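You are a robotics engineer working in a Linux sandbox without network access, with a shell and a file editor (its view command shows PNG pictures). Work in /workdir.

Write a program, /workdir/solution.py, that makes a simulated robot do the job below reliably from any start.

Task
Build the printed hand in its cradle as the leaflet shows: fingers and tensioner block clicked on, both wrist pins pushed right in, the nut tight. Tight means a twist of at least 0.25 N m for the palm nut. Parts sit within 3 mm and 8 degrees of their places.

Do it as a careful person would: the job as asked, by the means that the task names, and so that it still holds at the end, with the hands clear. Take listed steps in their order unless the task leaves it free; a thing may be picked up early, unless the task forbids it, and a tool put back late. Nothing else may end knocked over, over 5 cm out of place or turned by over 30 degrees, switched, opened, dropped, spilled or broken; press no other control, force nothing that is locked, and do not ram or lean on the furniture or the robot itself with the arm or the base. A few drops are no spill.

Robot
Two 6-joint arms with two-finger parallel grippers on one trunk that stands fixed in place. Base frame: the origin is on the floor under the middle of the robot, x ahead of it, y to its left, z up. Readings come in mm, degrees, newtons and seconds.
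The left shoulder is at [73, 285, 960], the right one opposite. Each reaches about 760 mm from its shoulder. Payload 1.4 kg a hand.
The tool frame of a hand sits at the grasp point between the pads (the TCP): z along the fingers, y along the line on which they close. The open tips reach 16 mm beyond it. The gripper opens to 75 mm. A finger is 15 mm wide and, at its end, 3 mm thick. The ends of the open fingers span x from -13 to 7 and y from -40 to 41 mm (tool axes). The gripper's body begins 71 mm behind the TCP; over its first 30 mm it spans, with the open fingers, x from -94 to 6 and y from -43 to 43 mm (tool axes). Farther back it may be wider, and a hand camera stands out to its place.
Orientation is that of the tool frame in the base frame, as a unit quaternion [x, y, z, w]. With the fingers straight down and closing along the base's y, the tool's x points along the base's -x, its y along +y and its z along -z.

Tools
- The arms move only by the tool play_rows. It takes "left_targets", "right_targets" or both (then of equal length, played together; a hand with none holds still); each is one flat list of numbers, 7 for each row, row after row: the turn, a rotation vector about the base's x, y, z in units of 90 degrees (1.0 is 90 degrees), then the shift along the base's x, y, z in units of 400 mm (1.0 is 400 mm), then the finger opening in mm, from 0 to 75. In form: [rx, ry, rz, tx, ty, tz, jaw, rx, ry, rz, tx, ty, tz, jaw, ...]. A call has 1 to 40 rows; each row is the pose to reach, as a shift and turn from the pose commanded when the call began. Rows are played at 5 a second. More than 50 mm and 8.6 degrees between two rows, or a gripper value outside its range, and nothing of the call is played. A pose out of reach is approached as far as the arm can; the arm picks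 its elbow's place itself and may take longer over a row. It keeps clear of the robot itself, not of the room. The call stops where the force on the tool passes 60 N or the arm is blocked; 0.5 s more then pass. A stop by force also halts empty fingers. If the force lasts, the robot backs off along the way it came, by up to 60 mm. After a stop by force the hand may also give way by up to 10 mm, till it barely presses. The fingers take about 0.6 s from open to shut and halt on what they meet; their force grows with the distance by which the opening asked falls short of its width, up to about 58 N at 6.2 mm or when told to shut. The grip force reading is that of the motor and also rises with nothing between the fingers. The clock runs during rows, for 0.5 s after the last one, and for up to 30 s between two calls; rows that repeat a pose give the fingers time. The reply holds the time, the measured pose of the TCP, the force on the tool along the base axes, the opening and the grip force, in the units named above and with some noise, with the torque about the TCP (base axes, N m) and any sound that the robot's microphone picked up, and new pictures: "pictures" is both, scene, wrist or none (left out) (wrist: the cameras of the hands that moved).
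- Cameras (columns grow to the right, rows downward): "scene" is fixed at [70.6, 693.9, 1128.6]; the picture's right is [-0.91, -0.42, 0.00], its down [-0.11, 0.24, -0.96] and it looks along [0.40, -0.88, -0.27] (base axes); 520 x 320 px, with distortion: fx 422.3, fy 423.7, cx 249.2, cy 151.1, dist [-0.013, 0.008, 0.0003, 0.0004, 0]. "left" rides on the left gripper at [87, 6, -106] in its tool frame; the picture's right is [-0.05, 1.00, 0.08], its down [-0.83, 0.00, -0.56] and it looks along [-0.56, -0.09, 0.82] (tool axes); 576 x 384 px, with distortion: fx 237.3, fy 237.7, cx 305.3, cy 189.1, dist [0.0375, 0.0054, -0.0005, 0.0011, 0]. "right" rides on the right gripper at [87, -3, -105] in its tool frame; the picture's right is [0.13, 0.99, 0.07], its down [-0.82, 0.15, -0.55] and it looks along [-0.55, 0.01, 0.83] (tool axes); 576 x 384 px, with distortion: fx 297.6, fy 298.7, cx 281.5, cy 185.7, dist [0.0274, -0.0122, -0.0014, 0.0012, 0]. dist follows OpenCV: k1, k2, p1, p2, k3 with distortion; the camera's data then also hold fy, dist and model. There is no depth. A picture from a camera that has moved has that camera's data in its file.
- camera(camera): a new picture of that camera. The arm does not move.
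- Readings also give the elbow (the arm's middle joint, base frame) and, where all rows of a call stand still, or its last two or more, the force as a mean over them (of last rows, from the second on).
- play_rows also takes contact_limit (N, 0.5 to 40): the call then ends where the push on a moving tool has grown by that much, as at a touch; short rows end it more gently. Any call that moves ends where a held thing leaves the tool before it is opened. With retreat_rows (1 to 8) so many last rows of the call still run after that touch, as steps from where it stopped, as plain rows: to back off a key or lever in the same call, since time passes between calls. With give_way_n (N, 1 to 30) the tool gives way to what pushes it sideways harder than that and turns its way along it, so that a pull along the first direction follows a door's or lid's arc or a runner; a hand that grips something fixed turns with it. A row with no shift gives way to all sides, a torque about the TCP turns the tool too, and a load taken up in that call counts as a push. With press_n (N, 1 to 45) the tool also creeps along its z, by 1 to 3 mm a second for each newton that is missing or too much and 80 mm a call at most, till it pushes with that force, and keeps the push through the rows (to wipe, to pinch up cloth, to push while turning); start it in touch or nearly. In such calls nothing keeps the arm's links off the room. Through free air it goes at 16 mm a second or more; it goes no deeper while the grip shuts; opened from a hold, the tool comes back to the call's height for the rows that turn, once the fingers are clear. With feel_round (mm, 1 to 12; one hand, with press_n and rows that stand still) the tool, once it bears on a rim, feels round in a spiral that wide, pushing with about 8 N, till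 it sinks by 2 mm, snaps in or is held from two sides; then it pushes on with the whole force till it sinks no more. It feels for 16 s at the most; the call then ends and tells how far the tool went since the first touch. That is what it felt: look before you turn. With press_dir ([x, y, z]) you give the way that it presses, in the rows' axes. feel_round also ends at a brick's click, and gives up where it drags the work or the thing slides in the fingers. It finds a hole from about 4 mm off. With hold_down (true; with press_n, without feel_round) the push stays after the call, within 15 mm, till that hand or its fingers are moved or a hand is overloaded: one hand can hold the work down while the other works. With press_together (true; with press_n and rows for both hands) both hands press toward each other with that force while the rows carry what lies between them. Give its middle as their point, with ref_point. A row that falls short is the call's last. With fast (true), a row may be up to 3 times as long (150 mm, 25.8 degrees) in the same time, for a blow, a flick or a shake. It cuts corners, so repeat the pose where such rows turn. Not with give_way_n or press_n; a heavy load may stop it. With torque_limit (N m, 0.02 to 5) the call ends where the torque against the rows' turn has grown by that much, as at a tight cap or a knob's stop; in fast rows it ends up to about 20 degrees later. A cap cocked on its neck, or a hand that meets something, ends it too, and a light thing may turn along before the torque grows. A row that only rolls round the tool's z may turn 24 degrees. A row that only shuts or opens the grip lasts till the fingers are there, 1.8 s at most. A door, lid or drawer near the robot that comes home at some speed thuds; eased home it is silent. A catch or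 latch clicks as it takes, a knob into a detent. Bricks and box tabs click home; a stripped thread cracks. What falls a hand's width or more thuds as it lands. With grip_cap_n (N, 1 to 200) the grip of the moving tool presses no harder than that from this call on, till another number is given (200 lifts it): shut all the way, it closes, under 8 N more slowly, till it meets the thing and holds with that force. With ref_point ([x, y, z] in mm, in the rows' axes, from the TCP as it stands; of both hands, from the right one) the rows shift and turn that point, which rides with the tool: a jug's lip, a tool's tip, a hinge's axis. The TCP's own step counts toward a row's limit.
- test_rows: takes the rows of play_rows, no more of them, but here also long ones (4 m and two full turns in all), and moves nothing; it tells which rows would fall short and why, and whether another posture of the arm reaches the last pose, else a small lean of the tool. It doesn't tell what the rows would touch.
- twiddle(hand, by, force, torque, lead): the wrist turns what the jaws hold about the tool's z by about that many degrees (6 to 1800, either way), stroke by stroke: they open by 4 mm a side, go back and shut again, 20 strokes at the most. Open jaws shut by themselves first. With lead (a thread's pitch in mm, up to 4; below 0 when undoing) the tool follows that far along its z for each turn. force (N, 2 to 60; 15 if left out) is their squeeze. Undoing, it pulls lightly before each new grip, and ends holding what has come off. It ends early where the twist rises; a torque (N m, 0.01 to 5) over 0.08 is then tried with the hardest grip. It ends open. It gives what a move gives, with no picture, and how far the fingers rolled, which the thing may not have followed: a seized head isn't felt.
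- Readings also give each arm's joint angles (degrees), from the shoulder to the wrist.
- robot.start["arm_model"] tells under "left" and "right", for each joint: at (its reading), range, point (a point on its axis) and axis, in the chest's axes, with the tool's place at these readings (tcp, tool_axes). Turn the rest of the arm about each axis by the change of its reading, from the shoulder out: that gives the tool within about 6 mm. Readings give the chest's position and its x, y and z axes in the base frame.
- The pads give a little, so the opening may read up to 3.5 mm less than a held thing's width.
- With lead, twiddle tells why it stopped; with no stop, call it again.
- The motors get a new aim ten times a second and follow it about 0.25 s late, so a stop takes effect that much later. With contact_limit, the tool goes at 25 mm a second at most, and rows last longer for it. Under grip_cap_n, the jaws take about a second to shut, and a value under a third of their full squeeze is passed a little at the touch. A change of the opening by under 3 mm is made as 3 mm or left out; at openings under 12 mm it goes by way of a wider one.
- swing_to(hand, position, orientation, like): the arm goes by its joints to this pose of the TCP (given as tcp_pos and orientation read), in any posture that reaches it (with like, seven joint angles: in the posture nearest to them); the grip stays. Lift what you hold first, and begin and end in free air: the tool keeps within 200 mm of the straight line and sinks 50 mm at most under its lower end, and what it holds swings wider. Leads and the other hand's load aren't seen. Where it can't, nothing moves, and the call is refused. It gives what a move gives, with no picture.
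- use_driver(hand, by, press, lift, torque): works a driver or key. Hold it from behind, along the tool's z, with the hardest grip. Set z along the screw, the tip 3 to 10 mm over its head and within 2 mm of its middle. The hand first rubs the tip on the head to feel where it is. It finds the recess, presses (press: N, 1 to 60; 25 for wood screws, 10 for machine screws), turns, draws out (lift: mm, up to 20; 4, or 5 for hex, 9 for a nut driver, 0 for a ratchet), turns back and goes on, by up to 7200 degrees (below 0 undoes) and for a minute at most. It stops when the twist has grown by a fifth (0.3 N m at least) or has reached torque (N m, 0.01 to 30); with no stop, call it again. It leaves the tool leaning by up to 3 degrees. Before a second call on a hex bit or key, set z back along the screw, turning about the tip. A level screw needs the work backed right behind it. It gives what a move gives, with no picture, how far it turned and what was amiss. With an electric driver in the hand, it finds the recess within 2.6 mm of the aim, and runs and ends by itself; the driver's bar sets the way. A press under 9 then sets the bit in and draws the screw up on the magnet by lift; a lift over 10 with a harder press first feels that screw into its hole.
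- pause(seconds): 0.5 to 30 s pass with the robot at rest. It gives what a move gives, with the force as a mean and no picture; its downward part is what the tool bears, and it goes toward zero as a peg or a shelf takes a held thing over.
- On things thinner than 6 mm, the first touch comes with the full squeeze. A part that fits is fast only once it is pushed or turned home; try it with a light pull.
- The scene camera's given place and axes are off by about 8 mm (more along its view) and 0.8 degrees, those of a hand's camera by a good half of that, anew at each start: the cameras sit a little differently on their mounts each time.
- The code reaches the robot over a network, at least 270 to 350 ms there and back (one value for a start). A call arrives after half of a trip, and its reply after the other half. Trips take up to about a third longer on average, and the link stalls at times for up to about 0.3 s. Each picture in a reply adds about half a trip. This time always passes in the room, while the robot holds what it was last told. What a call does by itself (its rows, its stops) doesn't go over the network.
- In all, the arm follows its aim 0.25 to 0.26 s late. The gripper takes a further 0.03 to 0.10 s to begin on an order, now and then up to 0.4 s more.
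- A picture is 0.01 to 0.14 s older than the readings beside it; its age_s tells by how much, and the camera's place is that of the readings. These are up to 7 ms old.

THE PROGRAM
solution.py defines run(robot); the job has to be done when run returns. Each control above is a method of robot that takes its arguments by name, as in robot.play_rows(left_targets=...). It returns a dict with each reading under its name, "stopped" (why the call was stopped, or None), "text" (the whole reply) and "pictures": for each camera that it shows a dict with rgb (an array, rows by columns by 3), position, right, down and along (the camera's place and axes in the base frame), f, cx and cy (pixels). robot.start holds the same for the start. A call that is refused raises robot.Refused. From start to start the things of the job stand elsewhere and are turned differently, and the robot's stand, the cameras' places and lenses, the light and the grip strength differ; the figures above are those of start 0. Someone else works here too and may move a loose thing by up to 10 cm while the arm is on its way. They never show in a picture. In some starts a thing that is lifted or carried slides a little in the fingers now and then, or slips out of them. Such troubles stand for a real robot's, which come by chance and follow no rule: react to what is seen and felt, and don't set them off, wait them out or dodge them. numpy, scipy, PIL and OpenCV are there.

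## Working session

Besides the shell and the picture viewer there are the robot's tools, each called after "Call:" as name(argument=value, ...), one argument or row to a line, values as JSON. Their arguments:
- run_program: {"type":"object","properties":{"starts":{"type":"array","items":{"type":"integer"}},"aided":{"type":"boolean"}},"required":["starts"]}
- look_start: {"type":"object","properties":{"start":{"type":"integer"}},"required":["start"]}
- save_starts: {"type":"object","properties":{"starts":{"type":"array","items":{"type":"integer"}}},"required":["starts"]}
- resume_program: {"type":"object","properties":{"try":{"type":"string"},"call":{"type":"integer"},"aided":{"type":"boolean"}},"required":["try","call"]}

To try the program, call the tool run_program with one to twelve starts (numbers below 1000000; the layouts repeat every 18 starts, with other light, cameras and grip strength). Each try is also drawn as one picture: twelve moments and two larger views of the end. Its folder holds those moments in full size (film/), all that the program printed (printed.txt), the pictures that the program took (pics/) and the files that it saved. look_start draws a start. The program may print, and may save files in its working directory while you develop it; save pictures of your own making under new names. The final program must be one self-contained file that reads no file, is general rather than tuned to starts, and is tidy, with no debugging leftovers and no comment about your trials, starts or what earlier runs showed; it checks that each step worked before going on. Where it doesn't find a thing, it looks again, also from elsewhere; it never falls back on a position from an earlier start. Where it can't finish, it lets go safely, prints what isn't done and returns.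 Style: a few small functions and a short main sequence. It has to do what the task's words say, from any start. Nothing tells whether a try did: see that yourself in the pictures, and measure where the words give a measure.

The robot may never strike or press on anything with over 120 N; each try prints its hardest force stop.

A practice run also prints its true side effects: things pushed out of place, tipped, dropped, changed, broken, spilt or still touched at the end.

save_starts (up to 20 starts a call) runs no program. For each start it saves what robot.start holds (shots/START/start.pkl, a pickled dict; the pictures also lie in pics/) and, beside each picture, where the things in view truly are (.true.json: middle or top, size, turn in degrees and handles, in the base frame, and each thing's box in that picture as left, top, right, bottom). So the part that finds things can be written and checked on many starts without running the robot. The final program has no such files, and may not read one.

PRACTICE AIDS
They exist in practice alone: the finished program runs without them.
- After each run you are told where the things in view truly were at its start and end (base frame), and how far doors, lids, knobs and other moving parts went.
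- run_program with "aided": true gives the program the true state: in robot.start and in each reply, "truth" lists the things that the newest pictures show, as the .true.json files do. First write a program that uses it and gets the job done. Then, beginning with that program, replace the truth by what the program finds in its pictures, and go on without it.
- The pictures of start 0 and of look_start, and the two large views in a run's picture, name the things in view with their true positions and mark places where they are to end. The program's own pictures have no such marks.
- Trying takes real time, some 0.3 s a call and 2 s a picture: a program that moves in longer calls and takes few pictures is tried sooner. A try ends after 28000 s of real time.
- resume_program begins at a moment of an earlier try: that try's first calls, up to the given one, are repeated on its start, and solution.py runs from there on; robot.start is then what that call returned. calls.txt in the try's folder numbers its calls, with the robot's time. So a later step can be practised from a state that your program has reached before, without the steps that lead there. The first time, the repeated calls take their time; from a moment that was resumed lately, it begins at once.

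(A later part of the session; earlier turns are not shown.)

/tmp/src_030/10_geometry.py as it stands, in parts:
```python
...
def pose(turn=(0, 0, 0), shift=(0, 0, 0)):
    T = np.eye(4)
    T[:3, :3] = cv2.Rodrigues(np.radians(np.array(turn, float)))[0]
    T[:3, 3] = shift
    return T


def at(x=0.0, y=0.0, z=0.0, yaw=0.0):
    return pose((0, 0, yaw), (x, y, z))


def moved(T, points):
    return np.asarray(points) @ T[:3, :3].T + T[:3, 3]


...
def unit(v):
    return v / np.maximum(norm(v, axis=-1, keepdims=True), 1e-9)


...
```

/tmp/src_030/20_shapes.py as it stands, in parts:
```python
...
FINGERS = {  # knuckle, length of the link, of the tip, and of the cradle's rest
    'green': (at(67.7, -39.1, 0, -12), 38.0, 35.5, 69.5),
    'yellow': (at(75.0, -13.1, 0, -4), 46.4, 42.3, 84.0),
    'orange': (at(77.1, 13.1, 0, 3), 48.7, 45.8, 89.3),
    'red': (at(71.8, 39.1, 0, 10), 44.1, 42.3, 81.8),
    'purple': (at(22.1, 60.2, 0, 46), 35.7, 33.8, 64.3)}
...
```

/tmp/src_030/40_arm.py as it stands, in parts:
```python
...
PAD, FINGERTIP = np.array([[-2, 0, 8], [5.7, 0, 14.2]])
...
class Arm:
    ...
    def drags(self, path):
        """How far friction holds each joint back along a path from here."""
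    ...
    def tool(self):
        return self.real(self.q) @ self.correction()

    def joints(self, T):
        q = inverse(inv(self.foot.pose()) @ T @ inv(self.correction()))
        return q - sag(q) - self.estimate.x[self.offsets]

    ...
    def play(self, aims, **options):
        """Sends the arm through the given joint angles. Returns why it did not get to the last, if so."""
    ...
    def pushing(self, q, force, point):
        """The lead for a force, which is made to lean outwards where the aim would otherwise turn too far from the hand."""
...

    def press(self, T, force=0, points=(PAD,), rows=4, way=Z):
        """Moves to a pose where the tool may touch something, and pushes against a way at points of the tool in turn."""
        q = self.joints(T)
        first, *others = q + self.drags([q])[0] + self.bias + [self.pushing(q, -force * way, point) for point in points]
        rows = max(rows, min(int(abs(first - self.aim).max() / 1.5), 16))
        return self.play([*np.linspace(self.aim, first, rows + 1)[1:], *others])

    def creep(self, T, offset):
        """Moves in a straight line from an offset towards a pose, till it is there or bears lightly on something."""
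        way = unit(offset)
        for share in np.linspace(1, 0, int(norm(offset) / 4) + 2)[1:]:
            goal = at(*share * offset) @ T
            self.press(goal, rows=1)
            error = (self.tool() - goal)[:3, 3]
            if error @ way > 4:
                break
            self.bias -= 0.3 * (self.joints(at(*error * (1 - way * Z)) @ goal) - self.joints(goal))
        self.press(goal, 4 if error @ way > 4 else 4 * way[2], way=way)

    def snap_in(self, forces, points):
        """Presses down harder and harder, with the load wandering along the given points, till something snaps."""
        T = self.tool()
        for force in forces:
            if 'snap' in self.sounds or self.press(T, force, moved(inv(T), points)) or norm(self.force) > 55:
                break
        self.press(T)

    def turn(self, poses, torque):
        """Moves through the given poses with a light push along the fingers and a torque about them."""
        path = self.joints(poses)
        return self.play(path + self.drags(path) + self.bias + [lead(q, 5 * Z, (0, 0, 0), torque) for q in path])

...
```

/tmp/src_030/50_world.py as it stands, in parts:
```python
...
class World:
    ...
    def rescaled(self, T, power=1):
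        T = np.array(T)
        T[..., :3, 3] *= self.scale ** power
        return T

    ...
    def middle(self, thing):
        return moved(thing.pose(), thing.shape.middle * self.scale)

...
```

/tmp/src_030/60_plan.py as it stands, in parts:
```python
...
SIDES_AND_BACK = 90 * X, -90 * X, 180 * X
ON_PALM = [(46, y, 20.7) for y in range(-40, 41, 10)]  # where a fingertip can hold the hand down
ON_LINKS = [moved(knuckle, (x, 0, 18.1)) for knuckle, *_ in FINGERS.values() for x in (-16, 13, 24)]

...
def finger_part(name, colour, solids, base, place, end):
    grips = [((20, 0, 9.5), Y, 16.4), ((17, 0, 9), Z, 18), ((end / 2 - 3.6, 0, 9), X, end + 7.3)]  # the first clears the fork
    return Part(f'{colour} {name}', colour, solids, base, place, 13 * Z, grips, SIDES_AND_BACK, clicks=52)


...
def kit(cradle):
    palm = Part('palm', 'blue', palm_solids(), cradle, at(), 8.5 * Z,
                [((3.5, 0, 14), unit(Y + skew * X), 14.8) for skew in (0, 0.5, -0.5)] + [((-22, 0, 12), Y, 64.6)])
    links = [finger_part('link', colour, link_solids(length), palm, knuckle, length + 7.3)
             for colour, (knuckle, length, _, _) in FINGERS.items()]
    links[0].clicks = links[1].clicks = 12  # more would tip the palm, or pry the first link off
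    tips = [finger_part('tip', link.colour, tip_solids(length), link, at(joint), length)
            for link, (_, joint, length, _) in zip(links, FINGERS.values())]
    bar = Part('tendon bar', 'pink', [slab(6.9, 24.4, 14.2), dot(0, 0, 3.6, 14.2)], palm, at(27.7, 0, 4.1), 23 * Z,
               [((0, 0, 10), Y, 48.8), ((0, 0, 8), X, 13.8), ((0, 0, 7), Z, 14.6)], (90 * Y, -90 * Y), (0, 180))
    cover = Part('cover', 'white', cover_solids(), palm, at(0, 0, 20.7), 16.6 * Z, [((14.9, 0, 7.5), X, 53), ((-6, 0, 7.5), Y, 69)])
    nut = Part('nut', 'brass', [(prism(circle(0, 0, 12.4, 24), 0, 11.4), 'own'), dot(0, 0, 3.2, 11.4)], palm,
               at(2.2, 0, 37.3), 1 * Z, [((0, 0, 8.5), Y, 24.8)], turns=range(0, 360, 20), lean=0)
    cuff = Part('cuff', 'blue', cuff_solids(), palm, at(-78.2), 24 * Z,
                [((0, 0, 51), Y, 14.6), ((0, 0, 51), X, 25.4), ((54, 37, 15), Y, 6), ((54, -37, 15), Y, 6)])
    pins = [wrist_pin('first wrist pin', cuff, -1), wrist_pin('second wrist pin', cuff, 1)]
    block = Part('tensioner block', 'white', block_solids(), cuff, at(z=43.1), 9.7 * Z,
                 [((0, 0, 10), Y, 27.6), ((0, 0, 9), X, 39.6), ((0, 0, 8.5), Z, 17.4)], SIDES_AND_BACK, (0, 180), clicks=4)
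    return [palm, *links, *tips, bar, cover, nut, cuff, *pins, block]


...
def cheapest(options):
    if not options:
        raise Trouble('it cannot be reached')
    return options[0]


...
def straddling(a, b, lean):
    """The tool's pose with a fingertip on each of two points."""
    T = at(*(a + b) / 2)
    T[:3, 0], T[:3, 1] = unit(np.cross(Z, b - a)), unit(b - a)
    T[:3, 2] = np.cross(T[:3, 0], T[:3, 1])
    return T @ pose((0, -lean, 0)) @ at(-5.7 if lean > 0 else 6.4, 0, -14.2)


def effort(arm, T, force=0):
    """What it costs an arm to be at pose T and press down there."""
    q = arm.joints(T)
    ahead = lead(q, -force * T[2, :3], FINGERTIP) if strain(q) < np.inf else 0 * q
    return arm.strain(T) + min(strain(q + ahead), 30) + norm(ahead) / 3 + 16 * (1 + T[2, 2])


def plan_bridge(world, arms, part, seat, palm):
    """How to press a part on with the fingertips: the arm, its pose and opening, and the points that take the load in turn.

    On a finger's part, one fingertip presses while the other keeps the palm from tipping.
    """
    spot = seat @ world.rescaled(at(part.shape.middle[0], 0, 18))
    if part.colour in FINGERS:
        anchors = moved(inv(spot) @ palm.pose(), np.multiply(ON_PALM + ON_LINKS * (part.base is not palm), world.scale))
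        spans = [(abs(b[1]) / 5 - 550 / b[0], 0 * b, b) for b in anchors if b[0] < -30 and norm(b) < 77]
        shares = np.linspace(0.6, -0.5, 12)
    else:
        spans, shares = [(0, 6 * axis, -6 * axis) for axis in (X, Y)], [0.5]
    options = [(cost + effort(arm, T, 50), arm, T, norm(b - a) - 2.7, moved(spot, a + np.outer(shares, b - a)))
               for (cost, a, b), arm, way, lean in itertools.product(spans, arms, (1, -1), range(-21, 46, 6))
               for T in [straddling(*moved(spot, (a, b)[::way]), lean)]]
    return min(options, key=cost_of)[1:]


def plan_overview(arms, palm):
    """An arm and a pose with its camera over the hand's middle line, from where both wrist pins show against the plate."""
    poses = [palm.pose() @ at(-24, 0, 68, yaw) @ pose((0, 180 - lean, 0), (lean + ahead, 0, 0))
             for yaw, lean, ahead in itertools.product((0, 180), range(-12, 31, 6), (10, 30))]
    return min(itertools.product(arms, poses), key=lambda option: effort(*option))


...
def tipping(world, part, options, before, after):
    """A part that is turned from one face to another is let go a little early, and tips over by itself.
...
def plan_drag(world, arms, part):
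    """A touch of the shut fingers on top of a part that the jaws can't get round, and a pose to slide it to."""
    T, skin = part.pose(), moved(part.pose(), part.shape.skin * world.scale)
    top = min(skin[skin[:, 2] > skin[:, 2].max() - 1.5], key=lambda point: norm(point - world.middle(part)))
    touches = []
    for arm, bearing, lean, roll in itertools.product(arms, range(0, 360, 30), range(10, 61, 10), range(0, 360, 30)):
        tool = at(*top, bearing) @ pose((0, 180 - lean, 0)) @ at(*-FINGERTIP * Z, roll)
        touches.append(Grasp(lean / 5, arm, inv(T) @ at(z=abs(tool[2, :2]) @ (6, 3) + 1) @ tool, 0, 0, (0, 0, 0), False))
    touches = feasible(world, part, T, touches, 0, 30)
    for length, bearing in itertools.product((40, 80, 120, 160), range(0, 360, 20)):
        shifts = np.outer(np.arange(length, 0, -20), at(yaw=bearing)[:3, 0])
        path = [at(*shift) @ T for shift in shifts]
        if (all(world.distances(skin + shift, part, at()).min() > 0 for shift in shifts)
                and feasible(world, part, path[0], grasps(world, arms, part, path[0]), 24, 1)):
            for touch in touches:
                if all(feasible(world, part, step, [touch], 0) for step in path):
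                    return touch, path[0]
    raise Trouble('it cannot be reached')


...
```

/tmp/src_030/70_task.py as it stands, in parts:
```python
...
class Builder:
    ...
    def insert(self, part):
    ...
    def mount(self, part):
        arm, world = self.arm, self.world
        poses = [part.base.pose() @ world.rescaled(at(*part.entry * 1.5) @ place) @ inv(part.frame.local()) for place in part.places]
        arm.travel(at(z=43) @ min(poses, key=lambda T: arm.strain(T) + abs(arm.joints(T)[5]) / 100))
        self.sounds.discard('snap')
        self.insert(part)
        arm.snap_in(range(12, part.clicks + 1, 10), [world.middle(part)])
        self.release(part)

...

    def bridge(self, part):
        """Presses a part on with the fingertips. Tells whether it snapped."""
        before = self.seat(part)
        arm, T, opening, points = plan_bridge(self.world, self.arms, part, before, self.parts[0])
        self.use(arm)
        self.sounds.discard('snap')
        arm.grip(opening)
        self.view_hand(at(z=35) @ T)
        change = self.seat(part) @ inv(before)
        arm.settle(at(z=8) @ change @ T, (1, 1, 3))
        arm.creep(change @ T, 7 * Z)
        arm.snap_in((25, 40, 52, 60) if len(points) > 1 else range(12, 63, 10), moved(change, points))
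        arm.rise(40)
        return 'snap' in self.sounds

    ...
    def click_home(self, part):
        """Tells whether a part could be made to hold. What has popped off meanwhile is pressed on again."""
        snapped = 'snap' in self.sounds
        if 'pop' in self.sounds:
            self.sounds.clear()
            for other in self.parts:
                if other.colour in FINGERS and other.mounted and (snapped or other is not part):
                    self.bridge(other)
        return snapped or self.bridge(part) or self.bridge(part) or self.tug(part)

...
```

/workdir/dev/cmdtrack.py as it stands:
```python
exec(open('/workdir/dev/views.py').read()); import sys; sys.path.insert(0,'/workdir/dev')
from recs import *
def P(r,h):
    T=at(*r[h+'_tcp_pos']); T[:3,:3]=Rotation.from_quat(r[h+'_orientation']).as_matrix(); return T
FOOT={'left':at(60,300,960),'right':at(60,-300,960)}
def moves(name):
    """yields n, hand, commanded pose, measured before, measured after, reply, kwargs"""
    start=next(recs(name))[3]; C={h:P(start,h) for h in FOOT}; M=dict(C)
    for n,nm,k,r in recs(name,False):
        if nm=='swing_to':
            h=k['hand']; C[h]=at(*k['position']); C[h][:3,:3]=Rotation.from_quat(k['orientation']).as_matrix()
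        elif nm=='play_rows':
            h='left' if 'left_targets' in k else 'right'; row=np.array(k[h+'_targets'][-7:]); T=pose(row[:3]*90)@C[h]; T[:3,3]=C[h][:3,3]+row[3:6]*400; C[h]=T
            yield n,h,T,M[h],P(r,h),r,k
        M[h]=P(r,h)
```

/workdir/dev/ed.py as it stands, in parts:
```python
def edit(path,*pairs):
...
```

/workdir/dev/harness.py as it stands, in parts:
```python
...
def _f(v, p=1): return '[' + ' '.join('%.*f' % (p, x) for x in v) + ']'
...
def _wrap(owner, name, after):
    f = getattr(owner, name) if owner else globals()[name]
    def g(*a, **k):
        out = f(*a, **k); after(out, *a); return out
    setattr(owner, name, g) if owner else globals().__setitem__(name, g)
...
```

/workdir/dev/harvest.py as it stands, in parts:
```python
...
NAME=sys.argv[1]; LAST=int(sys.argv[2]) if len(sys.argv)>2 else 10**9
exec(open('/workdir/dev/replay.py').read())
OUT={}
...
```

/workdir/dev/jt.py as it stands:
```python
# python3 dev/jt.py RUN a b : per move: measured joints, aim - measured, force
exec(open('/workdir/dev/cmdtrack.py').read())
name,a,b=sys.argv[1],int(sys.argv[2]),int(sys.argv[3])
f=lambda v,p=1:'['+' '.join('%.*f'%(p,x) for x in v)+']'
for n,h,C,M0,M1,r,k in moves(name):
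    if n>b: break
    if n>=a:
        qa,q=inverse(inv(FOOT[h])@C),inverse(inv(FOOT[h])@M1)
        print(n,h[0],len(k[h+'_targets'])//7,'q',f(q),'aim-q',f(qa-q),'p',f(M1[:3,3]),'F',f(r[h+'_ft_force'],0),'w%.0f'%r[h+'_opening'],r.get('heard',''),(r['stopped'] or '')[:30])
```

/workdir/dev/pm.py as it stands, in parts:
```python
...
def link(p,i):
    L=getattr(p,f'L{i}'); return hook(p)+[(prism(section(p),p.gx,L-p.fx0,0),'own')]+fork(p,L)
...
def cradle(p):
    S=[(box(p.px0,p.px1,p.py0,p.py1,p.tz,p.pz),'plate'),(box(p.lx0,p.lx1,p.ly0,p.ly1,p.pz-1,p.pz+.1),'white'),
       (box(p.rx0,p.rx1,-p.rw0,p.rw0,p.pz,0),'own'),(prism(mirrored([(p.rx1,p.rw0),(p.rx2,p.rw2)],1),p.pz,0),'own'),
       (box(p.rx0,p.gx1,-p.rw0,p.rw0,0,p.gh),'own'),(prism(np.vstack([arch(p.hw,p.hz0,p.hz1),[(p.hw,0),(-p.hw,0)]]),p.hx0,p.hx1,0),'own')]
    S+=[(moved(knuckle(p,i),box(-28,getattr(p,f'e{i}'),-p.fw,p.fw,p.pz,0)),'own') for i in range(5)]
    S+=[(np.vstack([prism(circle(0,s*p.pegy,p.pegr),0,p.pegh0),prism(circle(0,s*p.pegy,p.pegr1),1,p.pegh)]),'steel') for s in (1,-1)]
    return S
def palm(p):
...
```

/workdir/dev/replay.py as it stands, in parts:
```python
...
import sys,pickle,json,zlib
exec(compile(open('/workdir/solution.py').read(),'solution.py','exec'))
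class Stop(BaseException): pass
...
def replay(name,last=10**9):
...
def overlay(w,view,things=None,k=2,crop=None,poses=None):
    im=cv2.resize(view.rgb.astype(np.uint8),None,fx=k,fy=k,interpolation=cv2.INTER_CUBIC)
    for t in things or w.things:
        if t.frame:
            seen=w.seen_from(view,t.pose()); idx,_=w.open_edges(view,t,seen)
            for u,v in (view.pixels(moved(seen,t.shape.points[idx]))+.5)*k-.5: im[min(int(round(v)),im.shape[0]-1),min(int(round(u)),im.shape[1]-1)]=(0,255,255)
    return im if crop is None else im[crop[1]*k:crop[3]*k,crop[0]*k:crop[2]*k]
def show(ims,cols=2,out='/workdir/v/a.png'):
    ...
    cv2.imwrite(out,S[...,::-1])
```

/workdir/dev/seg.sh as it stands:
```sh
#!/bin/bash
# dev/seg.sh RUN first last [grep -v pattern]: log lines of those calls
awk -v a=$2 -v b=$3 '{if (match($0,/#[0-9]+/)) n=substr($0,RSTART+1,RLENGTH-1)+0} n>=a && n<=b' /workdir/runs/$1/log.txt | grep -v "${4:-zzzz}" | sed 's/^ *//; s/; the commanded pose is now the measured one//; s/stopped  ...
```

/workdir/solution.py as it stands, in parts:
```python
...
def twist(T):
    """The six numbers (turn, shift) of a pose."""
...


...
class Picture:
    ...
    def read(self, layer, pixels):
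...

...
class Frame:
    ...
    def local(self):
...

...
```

```bash
cd /workdir && python3 - <<'E'
import sys; sys.path.insert(0,'dev')
from ed import edit
edit('src/40_arm.py',(("    def press(self, T","    def creep("),'''    def press(self, T, force=0, point=PAD, rows=4, way=Z):
        """Moves to a pose, or through several, where the tool may touch something, and pushes against a way at a point of it."""
        path = self.joints(np.reshape(T, (-1, 4, 4)))
        first, *others = path + self.drags(path) + self.bias + self.pushing(path[0], -force * way, point)
        rows = max(rows, min(int(abs(first - self.aim).max() / 1.5), 16))
        return self.play([*np.linspace(self.aim, first, rows + 1)[1:], *others])

'''),(("    def snap_in(","    def turn("),'''    def snap_in(self, forces, point, axis=(0, 0, 0)):
        """Presses down on a point harder and harder, each time rocking about an axis through it, till something snaps."""
        T = self.tool()
        poses = [pose(turn, point) @ at(*-point) @ T for turn in np.outer(np.linspace(-1, 5, 9 if any(axis) else 1), axis)]
        for force in forces:
            if 'snap' in self.sounds or self.press(poses, force, moved(inv(T), point)) or norm(self.force) > 49:
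                break
        self.press(T)

'''))
edit('src/60_plan.py',
("ON_PALM = [(46, y, 20.7) for y in range(-40, 41, 10)]  # where a fingertip can hold the hand down\n",
 "# Where a fingertip can hold the hand down.\nON_PALM = [(46, y, 20.7) for y in range(-40, 41, 10)] + [(27.7, 0, 27), (15, -37.3, 20.7), (20, 38.7, 20.7), (-10.5, 26, 20.7)]\n"),
("SIDES_AND_BACK, clicks=52)","SIDES_AND_BACK, clicks=22)"),
("    links[0].clicks = links[1].clicks = 12  # more would tip the palm, or pry the first link off\n",
 "    for link in links[:3]:\n        link.clicks = 12  # more would tip the palm, or pry an earlier link off\n"),
(("def plan_bridge(","def plan_overview"),'''def plan_bridge(world, arms, part, seat, palm, span):
    """How to press a part on with the fingertips: the arm, its pose and opening, the point to load and the axis to rock about.

    On a finger's part, one fingertip presses while the other, at most a span away, keeps the palm from tipping.
    """
    spot = seat @ world.rescaled(at(part.shape.middle[0], 0, 18))
    if part.colour in FINGERS:
        anchors = moved(inv(spot) @ palm.pose(), np.multiply(ON_PALM + ON_LINKS * (part.base is not palm), world.scale))
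        stances = [(abs(b[1]) / 5 - 550 / b[0], 0 * b, b, unit(b)) for b in anchors if b[0] < -30 and norm(b) < span]
    else:
        stances = [(0, 6 * axis, -6 * axis, 0 * axis) for axis in (X, Y)]
    options = [(cost + effort(arm, T, 50), arm, T, norm(b - a) - 2.7, moved(spot, 14 * back), spot[:3, :3] @ np.cross(back, Z))
               for (cost, a, b, back), arm, way, lean in itertools.product(stances, arms, (1, -1), range(-21, 46, 6))
               for T in [straddling(*moved(spot, (a, b)[::way]), lean)]]
    return cheapest(sorted(options, key=cost_of))[1:]


'''))
edit('src/70_task.py',
("[world.middle(part)])\n        self.release","world.middle(part))\n        self.release"),
("    def bridge(self, part):","    def bridge(self, part, span=77):"),
("        arm, T, opening, points = plan_bridge(self.world, self.arms, part, before, self.parts[0])","        arm, T, opening, point, axis = plan_bridge(self.world, self.arms, part, before, self.parts[0], span)"),
("arm.snap_in((25, 40, 52, 60) if len(points) > 1 else range(12, 63, 10), moved(change, points))","arm.snap_in(range(45 if any(axis) else 15, 66, 10), moved(change, point), axis)"),
("self.bridge(part) or self.bridge(part) or","self.bridge(part) or self.bridge(part, 64) or"))
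E
cat dev/t_all.py; cat dev/stock.py | head -40
```

```text
exec(open('dev/stock.py').read())
import io; OUT=sys.stdout; sys.stdout=io.StringIO()
for s in map(int,sys.argv[1:]):
    b,w=load(s); out=[]
    for p in b.parts:
        seq=''
        try:
            for k in range(4):
                if not p.frame: seq='?'; g=mountings(w,b.arms,p)[0]; break
                g,relay=plan(w,b.arms,p,b.cradle); seq+='%s%.0f'%(g.arm.side[0],g.cost)+'DRAG'*(not g.width)
                if relay is None: break
                w.put(p,relay,w.table,ON_TABLE)
        except Trouble as t: seq+='FAIL'
        w.put(p,p.base.pose()@w.rescaled(p.places[0]),p.base,IN_PLACE)
        if p.clicks:
            arm,T,o,a=plan_bridge(w,b.arms,p,p.pose(),b.parts[0])
            seq+='/%s%.0f,%.0f'%(arm.side[0].upper(),arm.strain(T),np.degrees(np.arccos(-T[2,2])))
        if p.name=='cuff':
            arm,T=plan_overview(b.arms,b.parts[0]); seq+='/O%s%.0f,%.0f,%.0f'%(arm.side[0].upper(),arm.strain(T),np.degrees(np.arccos(-T[2,2])),T[0,0])
        if p.name=='nut': seq+='/%d'%(7*len(plan_stroke(g.arm,p.pose()@at(z=7))))
        out.append(seq)
    print(s,*out,flush=True,file=OUT)
# offline: rebuild a Builder from data/stock{S}.p (no pictures)
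import sys,pickle,json
exec(compile(open('solution.py').read(),'solution.py','exec'))
def load(s):
    global LOG
    L=pickle.load(open(f'runs/007_start{s}/log.pkl','rb'))
    class LOG: start=L[0]; n=0; truth=None
    b=Builder(LOG); w=b.world; D=pickle.load(open(f'data/stock{s}.p','rb'))
    w.estimate.x[:]=D['x'][:len(w.estimate.x)]
    w.things.append(Thing('leaflet','white',[(prism([(0,0),(155,277),(155,0)],-218,218,1)/w.scale,'own')],6))
    for t,T in zip(w.things,D['poses']):
        if T is not None: w.put(t,T,w.table,ON_TABLE)
    return b,w
def why(b,p,only=True):
  w=b.world
  for T in (b.cradle.pose()@w.rescaled(p.places[0]),p.pose()):
    for g in grasps(w,b.arms,p,T):
      if g.mounts or not only:
        P=tool_pose(g,T)
        if g.arm.strain(P)<1e9: print(g.arm.side,round(g.cost,1),g.arm.joints(P).round(),g.arm.strain(P).round(1),round(clearance(w,g.arm,P,g.width+4,p,T),1),round(clearance(w,g.arm,P,g.width+12,p,T),1),twist(g.hold)[3:],g.hold[:3,0].round(2))
    print()
def built(b,n):
    w=b.world
    for p in b.parts[:n]: w.put(p,b.cradle.pose()@w.rescaled(p.places[0]),b.cradle.frame,IN_PLACE)
def blockers(b,p,n=6,gap=8,slacks=None):
    w=b.world; T=p.pose(); out=[]
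    slacks=slacks or [(r,0,y) for r in (-24,-12,0,12,24) for y in (-20,0,20)]
    for g in grasps(w,b.arms,p,T,slacks):
        P=tool_pose(g,T); st=g.arm.strain(P)
        if st<1e9: out.append((clearance(w,g.arm,P,g.width+gap,p,T),st,g,P))
    out.sort(key=lambda o:-o[0]); things=w.things
    for c,st,g,P in out[:n]:
        w.things=[]; who=[('table/trunk',round(clearance(w,g.arm,P,g.width+gap,p,T),1))]
        for t in things:
            w.things=[t]; r=clearance(w,g.arm,P,g.width+gap,p,T)
            if r<min(1,who[0][1]-.06): who.append((t.name,round(r,1)))
        w.things=things
        print('  ',g.arm.side,'w%.0f'%g.width,g.slack,'z',P[:3,2].round(2),'x',P[:3,0].round(2),'st %.0f'%st,g.arm.joints(P).round(),[(a,float(x)) for a,x in who])
```

```bash
cd /workdir && sed -i 's/self.bridge(part, 64)/self.bridge(part, 58)/' src/70_task.py && sed -i "s/arm,T,o,a=plan_bridge(w,b.arms,p,p.pose(),b.parts\[0\])/arm,T,o,*a=plan_bridge(w,b.arms,p,p.pose(),b.parts[0],77)/" dev/t_all.py; W=150 dev/seg.sh 030_start37 1942 2140 "hold w"; echo; W=150 dev/seg.sh 030_start37 1805 1850 "hold w"
```

```text
#1942 GAUGE first wrist pin -0.2 e=0.44 cuff [-0.2 0.1 1.3 -0.2 -1.0 0.1] | true [0.6 0.6 0.4] -76 95
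#1942 t=601 PLAN second wrist pin at [664 283 750 69 0] left cost 40 w 25 lean 30  relay [408 101 750 -15 0]
#1947 confirm False e=0.29 c=0.97 lat 8.0 ray 1.6 rot 4.9 
#1947 find second wrist pin 1v 0.27 NOT FOUND 
#1953 find second wrist pin 3v 0.27 NOT FOUND 
#1970 find second wrist pin 8v 0.27 NOT FOUND 
#1979 find second wrist pin 3v 0.27 NOT FOUND 
#1985 find second wrist pin 3v 0.27 NOT FOUND 
#2006 find second wrist pin 9v 0.30 [667 282 750 65 0] 
#2006 t=630 PLAN second wrist pin at [667 282 750 65 0] left cost 41 w 25 lean 36  relay [408 101 750 -15 0]
#2009 confirm False e=0.21 c=0.94 lat 9.9 ray -1.3 rot 1.3 
second wrist pin: the hand was held up
#2024 confirm False e=0.06 c=0.66 lat 7.3 ray 1.8 rot 1.2 
#2024 find second wrist pin 1v 0.27 NOT FOUND 
#2030 find second wrist pin 3v 0.27 NOT FOUND 
#2047 find second wrist pin 8v 0.27 NOT FOUND 
#2056 find second wrist pin 3v 0.27 NOT FOUND 
#2066 find second wrist pin 3v 0.27 NOT FOUND 
#2085 find second wrist pin 9v 0.27 NOT FOUND 
#2094 find second wrist pin 3v 0.27 NOT FOUND 
#2101 find second wrist pin 3v 0.27 NOT FOUND 
#2119 find second wrist pin 8v 0.50 [571 -557 750 28 0] | true [1.1 0.8 -0.2] -153 90
#2119 t=670 PLAN second wrist pin at [571 -557 750 28 0] right cost 34 w 25 lean 24  relay [528 -522 750 45 0]
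#2122 confirm True e=0.61 c=0.98 lat 1.5 ray -1.6 rot 0.7 | true [1.9 1.8 -0.2] -153 90
#2125 confirm True e=0.67 c=0.94 lat 0.6 ray -0.2 rot 0.6 | true [1.5 1.9 -0.2] -153 90
#2135 t=693 PLAN second wrist pin at [528 -522 750 45 0] right cost 2 w 17 lean -24  
#2138 confirm True e=0.59 c=0.62 lat 1.6 ray -1.9 rot 1.7 | true [-0.5 -0.3 -0.1] -138 90

#1805 FAST nut True real=4298
#1805 t=438 PLAN cuff at [258 -102 742 -70 0] right cost 9 w 13 lean -7  
#1807 confirm True e=0.78 c=0.93 lat 0.2 ray -0.0 rot 0.9 | true [0.2 0.5 0.5] -160 0
#1810 confirm True e=0.78 c=0.85 lat 0.7 ray -3.5 rot 0.2 | true [0.7 0.8 0.4] -160 0
cuff: the grip missed
#1817 confirm True e=0.68 c=0.86 lat 1.3 ray -3.9 rot 2.0 | true [-0.1 -0.1 0.4] -160 0
#1817 find cuff 1v 0.52 [259 -101 743 -70 1] | true [-0.0 -0.2 0.3] -160 0
#1817 t=452 PLAN cuff at [259 -101 743 -70 1] right cost 24 w 13 lean -8  
#1819 confirm True e=0.75 c=0.91 lat 0.7 ray -1.2 rot 2.2 | true [-0.7 0.2 0.2] -160 0
#1822 confirm True e=0.77 c=0.85 lat 1.3 ray -3.8 rot 1.1 | true [0.5 0.4 0.1] -160 0
cuff: the grip missed
#1829 confirm True e=0.68 c=0.87 lat 0.9 ray -3.9 rot 2.1 | true [0.2 0.0 0.1] -160 0
#1829 find cuff 1v 0.53 [257 -101 743 -70 1] | true [0.2 0.0 0.3] -160 0
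#1829 t=467 PLAN cuff at [257 -101 743 -70 1] right cost 2 w 13 lean 12  relay [345 -55 743 -45 0]
#1832 confirm True e=0.76 c=0.91 lat 0.3 ray -3.7 rot 2.4 | true [0.0 0.5 0.1] -160 0
#1835 confirm True e=0.78 c=0.88 lat 0.3 ray -0.9 rot 0.1 | true [0.2 0.3 0.0] -160 0
#1845 t=485 PLAN cuff at [345 -55 743 -45 0] right cost 5 w 13 lean 12  
#1848 confirm True e=0.72 c=0.88 lat 1.1 ray -3.3 rot 1.5 | true [-0.2 0.5 0.2] -135 0
```

```bash
cd /workdir && python3 dev/jt.py 030_start37 1808 1816; python3 dev/jt.py 030_start37 1836 1840;  W=150 dev/seg.sh 030_start48 718 800 "hold w\|find"; python3 dev/jt.py 030_start48 722 735; python3 dev/pics.py 030_start37 1810 1947 030_start48 726 -s 0.9
```

```text
1808 r 3 q [26.8 1.4 112.7 65.5 -4.9 98.7] aim-q [0.1 -1.0 0.3 0.1 -0.4 -0.1] p [270.7 -129.0 885.2] F [1 1 0] w24  
1809 r 7 q [33.7 11.6 120.5 46.4 -5.0 105.3] aim-q [0.4 -0.0 0.5 -0.3 0.3 0.4] p [259.6 -98.8 813.9] F [0 -1 1] w24  
1811 r 2 q [33.9 14.9 121.8 41.7 -4.9 105.3] aim-q [0.2 0.2 0.7 -0.2 0.2 -0.0] p [260.4 -97.0 796.3] F [1 -0 1] w24  
1812 r 1 q [33.8 14.7 122.1 41.3 -4.9 105.4] aim-q [0.0 -0.8 0.4 0.2 0.1 -0.2] p [260.5 -98.0 795.8] F [1 -0 -2] w24  
1813 r 3 q [33.8 14.7 122.1 41.3 -4.9 105.0] aim-q [0.1 -0.8 0.4 0.2 0.2 0.2] p [260.3 -98.2 795.7] F [2 -0 -0] w23  
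1814 r 3 q [33.8 14.7 122.1 41.3 -4.9 105.0] aim-q [0.1 -0.8 0.4 0.2 0.2 0.2] p [260.3 -98.2 795.7] F [1 1 -0] w31  
1815 r 5 q [33.4 6.0 116.6 55.4 -4.8 104.3] aim-q [0.0 -1.0 -0.5 1.0 0.0 0.2] p [261.8 -99.5 851.0] F [0 0 -1] w31  
1816 r 3 q [33.4 5.9 116.5 55.6 -4.7 104.2] aim-q [0.0 -1.0 -0.4 0.8 -0.1 0.4] p [262.1 -99.5 851.5] F [0 0 -1] w75  
1836 r 2 q [47.5 16.0 116.1 43.1 -8.7 -61.1] aim-q [0.6 0.4 0.3 -0.4 0.8 1.0] p [258.3 -102.7 799.7] F [-0 0 3] w25  
1837 r 3 q [47.4 16.0 116.1 42.8 -8.6 -60.7] aim-q [0.7 0.4 0.3 -0.1 0.7 0.7] p [259.3 -102.6 799.6] F [-1 -0 2] w12  
1838 r 5 q [46.9 9.2 111.2 55.0 -8.6 -61.3] aim-q [0.3 -1.0 -0.6 0.3 0.3 0.4] p [260.3 -105.7 848.2] F [-0 -0 -3] w12  
1840 r 8 q [42.5 28.7 84.4 67.8 -10.2 -91.9] aim-q [0.2 0.2 0.1 -0.0 -0.0 0.5] p [347.0 -56.1 847.2] F [-1 -1 -0] w12  
#718 RESULT tendon bar e=0.72 c=0.19 lat 2.8 ray -1.0 rot 0.5 [0.0 -0.1 0.1 -0.8 -0.2 0.1] | true [0.9 -1.3 -0.2] -85 0
#718 FAST tendon bar True real=1183
#718 t=129 PLAN cover at [664 141 746 122 1] left cost 20 w 65 lean 48  relay [364 60 745 180 0]
#724 confirm True e=0.83 c=0.76 lat 0.5 ray 2.3 rot 1.3 | true [2.3 0.5 -1.3] 32 0
#727 confirm True e=0.64 c=0.57 lat 0.7 ray 2.8 rot 0.5 | true [1.4 2.6 -1.0] 32 0
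cover: the grip missed
#736 confirm False unseen | true [9.4 23.6 -1.0] 49 0
#742 t=134 PLAN cover at [676 164 745 139 1] left cost 17 w 65 lean 42  relay [364 60 745 180 0]
#745 confirm True e=0.84 c=0.77 lat 1.9 ray 2.0 rot 0.5 | true [2.3 1.9 -0.7] 49 0
#748 confirm True e=0.58 c=0.42 lat 1.2 ray 3.0 rot 0.3 | true [1.6 3.7 -0.5] 49 0
cover: the grip missed
#760 confirm False unseen | true [3.6 30.7 -0.5] 70 0
#766 t=139 PLAN cover at [681 195 745 160 0] left cost 14 w 65 lean 42  relay [364 60 745 180 0]
#769 confirm True e=0.82 c=0.76 lat 0.6 ray 1.0 rot 0.5 | true [1.7 1.8 -0.7] 70 0
#772 confirm True e=0.62 c=0.43 lat 1.1 ray 0.4 rot 0.3 | true [2.5 2.4 -0.7] 70 0
cover: the grip missed
#779 confirm False e=0.07 c=0.26 lat 6.3 ray 2.0 rot 0.6 | true [-11.5 32.4 -0.7] 95 0
#786 t=144 PLAN cover at [668 232 745 -175 0] left cost 11 w 65 lean 36  relay [364 60 745 180 0]
#788 confirm True e=0.72 c=0.73 lat 1.9 ray 0.5 rot 0.8 | true [1.4 -1.1 -0.7] 95 0
#791 confirm True e=0.61 c=0.53 lat 0.8 ray 1.2 rot 0.3 | true [0.4 -0.5 -0.7] 95 0
722 l 14 q [24.5 14.8 91.5 49.5 25.6 31.6] aim-q [0.0 -0.1 1.2 -0.6 0.5 0.9] p [437.0 415.9 915.5] F [-1 -1 2] w75  
723 l 13 q [-2.8 53.1 58.4 30.9 38.3 46.4] aim-q [-0.3 0.7 0.2 -0.0 -0.4 -0.7] p [634.1 194.1 830.1] F [-6 0 1] w75  
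725 l 3 q [-2.8 53.0 58.5 30.8 38.2 46.4] aim-q [-0.2 0.7 0.1 0.1 -0.3 -0.7] p [634.1 194.0 830.2] F [-6 1 1] w75  
726 l 7 q [-8.0 65.7 43.6 30.7 36.1 39.8] aim-q [-0.3 1.1 -1.1 0.1 -0.2 -0.4] p [661.1 139.7 791.3] F [-6 1 1] w75  
728 l 1 q [-8.1 66.4 42.4 30.7 36.3 39.7] aim-q [-0.2 1.4 -1.5 0.5 0.4 -0.3] p [663.9 137.1 791.4] F [-5 -0 1] w75  
729 l 1 q [-8.1 66.5 42.4 30.5 36.4 39.7] aim-q [-0.1 1.4 -1.8 0.8 0.4 -0.3] p [664.3 137.3 790.9] F [-5 0 1] w75  
730 l 2 q [-8.2 68.9 41.5 29.7 36.2 39.7] aim-q [-0.1 1.0 -0.8 -0.7 0.6 -0.3] p [664.2 136.9 773.6] F [-5 1 0] w75  
731 l 1 q [-8.1 69.0 41.6 28.9 36.6 39.4] aim-q [-0.1 0.9 -0.3 -0.2 0.4 0.0] p [665.3 136.6 773.5] F [-1 1 1] w75  
732 l 3 q [-8.1 68.9 41.2 28.1 37.5 39.4] aim-q [-0.0 0.9 0.1 0.6 -0.5 0.0] p [668.9 133.6 779.1] F [-1 0 2] w0  
733 l 3 q [-8.1 68.8 41.5 28.1 37.4 39.3] aim-q [-0.0 1.0 -0.2 0.6 -0.5 0.1] p [667.5 133.9 778.0] F [-2 1 2] w8  
734 l 5 q [-8.0 63.1 39.2 36.1 37.4 39.4] aim-q [-0.0 -0.9 -1.4 1.2 0.4 -0.1] p [667.4 134.9 836.5] F [-1 0 -1] w8  
735 l 3 q [-8.0 62.9 38.2 37.0 37.5 39.3] aim-q [0.0 -0.8 -0.3 0.3 0.3 0.0] p [668.9 134.3 842.9] F [-1 -1 -0] w75  
3 (346, 1554, 3)
```

View /workdir/v/a.png

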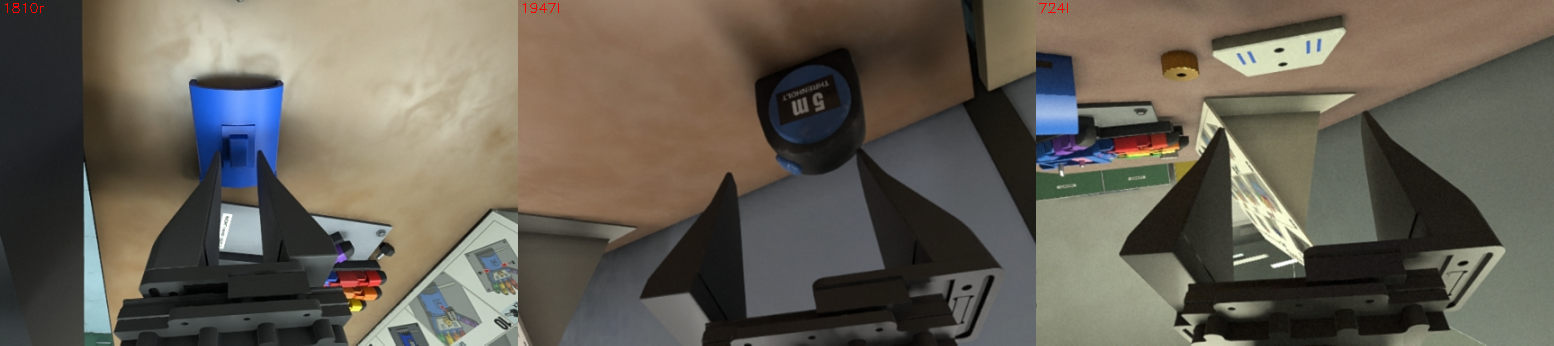

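```bash
cd /workdir && W=150 dev/seg.sh 030_start39 541 690 "hold w"; echo; W=150 dev/seg.sh 030_start38 443 520 "hold w\|find"; echo; W=150 dev/seg.sh 030_start48 121 225 "confirm" | awk '!/hold/ || NR%3==0'
```

```text
#541 RESULT purple tip e=0.63 c=0.60 lat 1.2 ray -4.5 rot 2.2 [0.1 0.0 -0.7 0.3 1.0 0.0] | true [0.5 0.7 0.4] -94 0
#541 FAST purple tip True real=1053
#541 t=101 PLAN tendon bar at [183 -350 734 -85 0] right cost 9 w 0 lean -5  relay [176 -389 734 -85 0]
#543 confirm True e=0.55 c=0.48 lat 0.1 ray -0.3 rot 1.5 | true [0.2 0.8 -0.8] 5 0
#546 confirm False e=0.02 c=0.00 lat 6.8 ray 0.7 rot 0.9 | true [0.2 0.7 -0.8] 5 0
#546 find tendon bar 1v 0.19 NOT FOUND 
#552 find tendon bar 3v 0.46 [183 -350 734 95 0] | true [-0.2 1.3 -0.8] 5 0
#552 t=113 PLAN tendon bar at [183 -350 734 95 0] right cost 8 w 0 lean -17  relay [176 -390 734 95 0]
#554 confirm True e=0.49 c=0.17 lat 1.5 ray 0.9 rot 1.2 | true [0.5 0.2 -0.8] 5 0
#557 confirm False e=0.01 c=0.00 lat 5.3 ray -0.5 rot 0.5 | true [0.5 0.2 -0.8] 5 0
#566 t=114 PLAN tendon bar at [185 -398 734 95 0] right cost 17 w 12 lean -6  relay [350 -500 734 30 0]
#568 confirm False e=0.19 c=0.00 lat 9.8 ray 2.5 rot 1.9 | true [-0.9 48.9 -0.8] 5 0
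#568 find tendon bar 1v 0.19 NOT FOUND 
#574 find tendon bar 3v 0.42 [184 -350 733 -84 0] | true [-0.3 0.7 -0.8] 5 0
#574 t=124 PLAN tendon bar at [184 -350 733 -84 0] right cost 9 w 0 lean -5  relay [177 -389 733 -84 0]
#577 confirm True e=0.58 c=0.50 lat 1.0 ray -1.7 rot 1.5 | true [0.2 0.1 -0.8] 5 0
#580 confirm False e=0.02 c=0.00 lat 8.3 ray 1.3 rot 0.8 | true [0.2 -0.0 -0.7] 5 0
#580 find tendon bar 1v 0.19 NOT FOUND 
#586 find tendon bar 3v 0.45 [185 -350 733 -84 0] | true [-0.6 0.9 -0.7] 5 0
#586 t=130 PLAN tendon bar at [185 -350 733 -84 0] right cost 95 w 12 lean 36 (24, 0, -40) relay [350 -500 733 135 0]
#588 confirm False unseen | true [-0.5 0.9 -0.7] 5 0
#593 play_rows F=[9.5, -9.7, 18.8] w=35.2 right hand out of reach, approached as far as the arm can: row 4 (row 4: the arm would meet the robot's body
tendon bar: the hand was held up
#598 confirm True e=0.73 c=0.56 lat 1.2 ray -2.8 rot 1.5 | true [0.4 0.1 -0.7] 5 0
#598 find tendon bar 1v 0.46 [184 -349 733 -85 0] | true [0.3 0.1 -0.7] 5 0
#598 t=141 PLAN tendon bar at [184 -349 733 -85 0] right cost 9 w 0 lean -5  relay [177 -388 733 -85 0]
#601 confirm True e=0.50 c=0.42 lat 0.3 ray -1.7 rot 1.5 | true [0.1 0.1 -0.7] 5 0
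#605 confirm False e=0.02 c=0.00 lat 9.1 ray 2.8 rot 0.9 | true [0.1 0.0 -0.7] 5 0
#605 find tendon bar 1v 0.19 NOT FOUND 
#611 find tendon bar 3v 0.45 [185 -350 733 -84 0] | true [-0.6 0.9 -0.7] 5 0
#611 t=147 PLAN tendon bar at [185 -350 733 -84 0] right cost 110 w 12 lean 36 (24, 0, -40) relay [350 -500 733 -15 0]
#613 confirm False unseen | true [-0.6 0.9 -0.7] 5 0
#617 play_rows F=[10.7, -7.9, 18.2] w=35.0 right hand out of reach, approached as far as the arm can: row 4 (row 4: the arm would meet the robot's bod
tendon bar: the hand was held up
#622 confirm True e=0.71 c=0.58 lat 1.3 ray -2.8 rot 2.1 | true [0.5 0.1 -0.7] 5 0
#622 find tendon bar 1v 0.45 [184 -349 733 -85 0] | true [0.4 0.1 -0.7] 5 0
#622 t=158 PLAN tendon bar at [184 -349 733 -85 0] right cost 9 w 0 lean -5  relay [177 -388 733 -85 0]
#625 confirm True e=0.53 c=0.47 lat 0.5 ray -1.0 rot 1.3 | true [0.0 -0.1 -0.7] 5 0
#629 confirm False e=0.02 c=0.00 lat 6.4 ray 0.6 rot 1.1 | true [0.0 -0.1 -0.7] 5 0
#629 find tendon bar 1v 0.19 NOT FOUND 
#635 find tendon bar 3v 0.43 [184 -350 733 -84 0] | true [-0.1 1.0 -0.7] 5 0
#635 t=171 PLAN tendon bar at [184 -350 733 -84 0] right cost 9 w 0 lean -5  relay [177 -389 733 -84 0]
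#638 confirm True e=0.65 c=0.51 lat 1.2 ray -0.3 rot 1.2 | true [0.2 0.0 -0.6] 5 0
#641 confirm False e=0.02 c=0.00 lat 4.1 ray 0.1 rot 0.5 | true [0.2 0.0 -0.6] 5 0
#649 t=172 PLAN tendon bar at [177 -386 733 -84 1] right cost 19 w 12 lean -12  relay [350 -500 733 -45 0]
#651 confirm False e=0.34 c=0.28 lat 1.5 ray 0.9 rot 1.9 | true [0.8 2.0 -0.6] 5 0
#651 find tendon bar 1v 0.19 NOT FOUND 
#657 find tendon bar 3v 0.46 [178 -385 733 -85 0] | true [-0.2 1.3 -0.6] 5 0
#657 t=175 PLAN tendon bar at [178 -385 733 -85 0] right cost 36 w 12 lean -12 (-12, 0, -20) relay [350 -500 733 -150 0]
#660 confirm True e=0.65 c=0.63 lat 1.1 ray -2.0 rot 1.6 | true [0.5 0.8 -0.6] 5 0
#663 confirm False e=0.02 c=0.00 lat 3.7 ray 1.1 rot 0.7 | true [0.5 0.8 -0.6] 5 0
#683 t=178 PLAN tendon bar at [350 -500 733 -150 0] right cost 3 w 43 lean 18  
#686 confirm True e=0.72 c=0.46 lat 2.0 ray 1.2 rot 1.7 | true [-0.2 1.3 -0.6] -59 0
#689 confirm True e=0.75 c=0.40 lat 0.3 ray 1.6 rot 0.5 | true [-0.6 1.1 -0.6] -59 0

#443 RESULT red tip e=0.66 c=0.79 lat 2.8 ray -1.4 rot 2.3 [0.1 0.1 -0.8 0.3 0.2 0.0] | true [-0.7 1.1 1.1] -95 0
#443 FAST red tip True real=832
#443 t=104 PLAN purple tip at [184 -332 747 -1 1] right cost 6 w 0 lean -10  relay [170 -253 747 -1 1]
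#445 confirm True e=0.59 c=0.59 lat 0.5 ray -0.2 rot 1.5 | true [1.9 -0.5 1.1] -137 0
#448 confirm True e=0.53 c=0.68 lat 0.4 ray -0.5 rot 0.6 | true [2.1 -0.1 1.1] -137 0
#459 t=106 PLAN purple tip at [180 -248 747 -2 1] right cost 9 w 14 lean -18  relay [340 -174 747 -30 0]
#462 confirm False e=0.06 c=0.00 lat 6.6 ray -1.1 rot 1.0 | true [4.3 -71.0 0.1] -173 90
#462 t=111 PLAN purple tip at [184 -328 754 7 90] right cost 62 w 16 lean -12 (24, 0, 20) relay [341 -191 754 15 90]
#464 confirm True e=0.50 c=0.46 lat 0.5 ray -2.5 rot 3.5 | true [1.3 -0.7 0.9] -173 90
#467 confirm False e=0.01 c=0.00 lat 8.1 ray 1.9 rot 0.8 | true [1.4 -0.7 0.9] -173 90
#474 t=117 PLAN purple tip at [185 -328 754 6 90] right cost 64 w 16 lean -12 (24, 0, 20) relay [341 -191 754 15 90]
#476 confirm True e=0.51 c=0.43 lat 1.0 ray -1.4 rot 3.3 | true [1.3 -0.6 0.8] -173 90
#479 confirm False e=0.00 c=0.00 lat 7.4 ray -0.8 rot 0.3 | true [1.3 -0.6 0.8] -173 90
#495 t=120 PLAN purple tip at [341 -191 754 15 90] left cost 7 w 36 lean 30  relay [347 -129 750 -75 23]
#501 confirm True e=0.50 c=0.59 lat 5.8 ray -0.8 rot 8.5 | true [0.5 0.3 0.9] -156 90
#504 confirm True e=0.46 c=0.60 lat 0.2 ray 1.4 rot 1.0 | true [0.6 0.2 0.9] -156 90
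#515 t=123 PLAN purple tip at [350 -128 747 -75 0] right cost 2 w 14 lean 12  

#121 RESULT palm e=0.64 c=0.76 lat 2.1 ray -1.2 rot 0.3 [0.1 -0.2 -0.1 1.3 -0.1 0.3] | true [-0.9 -1.1 0.8] -84 0
#121 FAST palm True real=382
#121 t=59 PLAN green link at [377 -408 745 14 0] right cost 3 w 16 lean 18  
#136 hold w=15.2 e=0.57 c=0.53 lat 0.1 ray -1.0 rot 0.4 [0.9 0.4 -0.2 0.5 0.3 -0.7] | true [4.1 0.3 -4.7] -84 1
#142 LOWER green link [-0.2 -0.2 -0.3 0.1 0.1 16.8] base [0.0 0.0 0.0 0.0 0.0 0.0]
#144 hold w=15.2 e=0.50 c=0.53 lat 0.0 ray -0.4 rot 0.4 [0.8 0.8 -0.3 0.4 0.2 -0.8] | true [3.1 -0.8 -2.1] -84 1
#153 LOWER green link [0.3 0.2 0.0 0.9 -0.4 14.9] base [-0.1 -0.6 0.2 0.1 0.8 0.0]
#170 hold w=15.2 e=0.48 c=0.53 lat 0.1 ray -0.8 rot 0.3 [0.6 1.3 -0.3 0.4 0.4 -1.1] | true [2.4 -1.9 -1.8] -84 1
#170 LOWER green link [-0.1 -0.0 0.0 0.6 1.0 14.4] base [0.3 -0.2 0.0 0.5 0.6 0.2]
#173 hold w=15.2 e=0.58 c=0.51 lat 0.0 ray -0.1 rot 0.1 [0.7 1.8 -0.2 0.3 0.5 -1.1] | true [2.0 -2.2 -1.9] -84 1
#187 LOWER green link [-0.5 -1.1 0.0 -2.4 -2.0 1.0] base [0.7 0.2 -0.2 2.4 0.9 0.6]
#189 hold w=15.2 e=0.54 c=0.51 lat 0.1 ray -1.0 rot 0.4 [0.7 1.3 -0.4 0.3 0.5 -1.3] | true [1.5 -2.8 -2.0] -85 1
#206 LOWER green link [-0.5 -0.7 0.1 -2.1 -2.2 1.1] base [0.6 0.0 -0.3 2.9 0.6 0.5]
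#219 hold w=15.2 e=0.38 c=0.34 lat 0.3 ray 0.3 rot 0.8 [0.4 1.8 -0.4 0.4 0.4 -1.5] | true [2.5 -1.9 -2.0] -85 1
#219 LOWER green link [0.2 -0.7 0.1 -0.9 -2.3 1.7] base [0.3 0.1 -0.2 1.3 0.7 0.4]
#220 press 12 [-4 -0 13] [0.01 -0.12 0.01] [-0.0 -0.1 0.0 1.5 -0.7 1.5]
#225 RESULT green link e=0.57 c=0.48 lat 3.0 ray -3.6 rot 3.1 [-0.3 -0.1 0.6 1.5 -0.7 0.1] | true [1.7 -2.2 -1.6] -84 0
#225 BRIDGE right [41] [17 59 44 70 -17 -51]
```

```bash
cd /workdir && cat /tmp/src_030/[0-9]*.py dev/harness.py > /tmp/sol_030.py && cat > /tmp/r48.py <<'E'
exec(open('/workdir/dev/replay.py').read().replace('/workdir/solution.py','/tmp/sol_030.py'))
ims=[]; OUT=sys.stdout
def after(out,b,*a):
    if LOG.n>=133:
        print(LOG.n,'q',_f(b.arm.q,0),'str %.2f'%out.stretch,'corr',_f(twist(out.tool.local())),'cradle',b.cradle.news,'| palm',b.parts[0].news,file=OUT)
    if LOG.n in (136,142,170,187): ims.append(overlay(b.world,out,k=1))
_wrap(Builder,'look',after)
import io; sys.stdout=io.StringIO()
replay('030_start48',190); show(ims)
E
python3 /tmp/r48.py
```

```text
136 q [18 59 42 67 6 19] str 0.02 corr [0.2 0.1 -0.0 0.2 -0.1 0.5] cradle e=0.42 c=0.94 lat 0.6 ray -1.1 rot 0.5 | palm e=0.33 c=0.86 lat 2.7 ray 1.5 rot 1.2
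142 q [18 60 42 66 6 19] str 0.02 corr [0.1 0.0 0.0 -0.7 -0.3 0.7] cradle e=0.42 c=0.86 lat 1.5 ray -0.5 rot 0.5 | palm e=0.29 c=0.78 lat 2.2 ray -1.0 rot 1.6
144 q [18 60 41 66 6 19] str 0.03 corr [-0.2 0.1 -0.1 -0.4 -0.0 2.9] cradle e=0.43 c=0.86 lat 1.1 ray -0.8 rot 0.5 | palm e=0.34 c=0.87 lat 3.0 ray -0.8 rot 0.8
146 q [18 59 42 66 7 20] str 0.02 corr [-0.2 0.1 -0.2 -0.4 -0.3 3.0] cradle e=0.42 c=0.86 lat 1.9 ray -0.2 rot 0.8 | palm e=0.36 c=0.88 lat 3.1 ray -1.3 rot 0.7
153 q [18 59 44 64 7 19] str 0.00 corr [-0.1 0.0 -0.1 -1.2 -0.1 1.4] cradle e=0.44 c=0.86 lat 2.3 ray -0.1 rot 0.5 | palm e=0.39 c=0.91 lat 2.3 ray -1.1 rot 0.8
155 q [18 59 43 65 7 19] str 0.01 corr [-0.1 0.1 -0.1 -0.6 0.5 2.8] cradle e=0.55 c=1.00 lat 1.6 ray -2.9 rot 0.5 | palm e=0.43 c=0.90 lat 0.9 ray -3.1 rot 0.3
158 q [18 59 43 65 7 19] str 0.00 corr [-0.2 -0.0 0.1 -0.9 -0.3 2.5] cradle e=0.61 c=1.00 lat 2.4 ray -3.7 rot 0.6 | palm e=0.49 c=0.89 lat 2.3 ray -3.1 rot 0.4
170 q [18 59 44 64 7 19] str 0.00 corr [-0.2 -0.1 0.0 -1.5 0.7 1.8] cradle e=0.60 c=1.00 lat 2.0 ray -3.6 rot 0.5 | palm e=0.47 c=0.92 lat 1.2 ray -2.9 rot 0.2
172 q [18 58 44 65 7 19] str 0.00 corr [-0.2 0.1 -0.0 -0.6 0.7 2.1] cradle e=0.63 c=1.00 lat 1.0 ray -3.8 rot 0.6 | palm e=0.52 c=0.88 lat 0.3 ray -3.4 rot 0.9
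173 q [18 58 44 65 7 19] str 0.00 corr [-0.2 0.1 -0.0 -0.5 0.7 2.0] cradle e=0.63 c=1.00 lat 1.0 ray -3.5 rot 0.6 | palm e=0.50 c=0.88 lat 0.9 ray -2.7 rot 0.7
187 q [18 59 48 60 8 19] str 0.00 corr [-0.2 -0.2 0.1 -0.4 0.0 1.6] cradle e=0.54 c=1.00 lat 1.1 ray -2.3 rot 0.5 | palm e=0.41 c=0.92 lat 3.1 ray -1.6 rot 0.9
189 q [18 58 46 62 8 19] str 0.00 corr [-0.1 0.1 0.1 -0.8 -0.8 1.7] cradle e=0.64 c=1.00 lat 2.4 ray -2.1 rot 0.5 | palm e=0.44 c=0.93 lat 2.4 ray -1.9 rot 0.4
```

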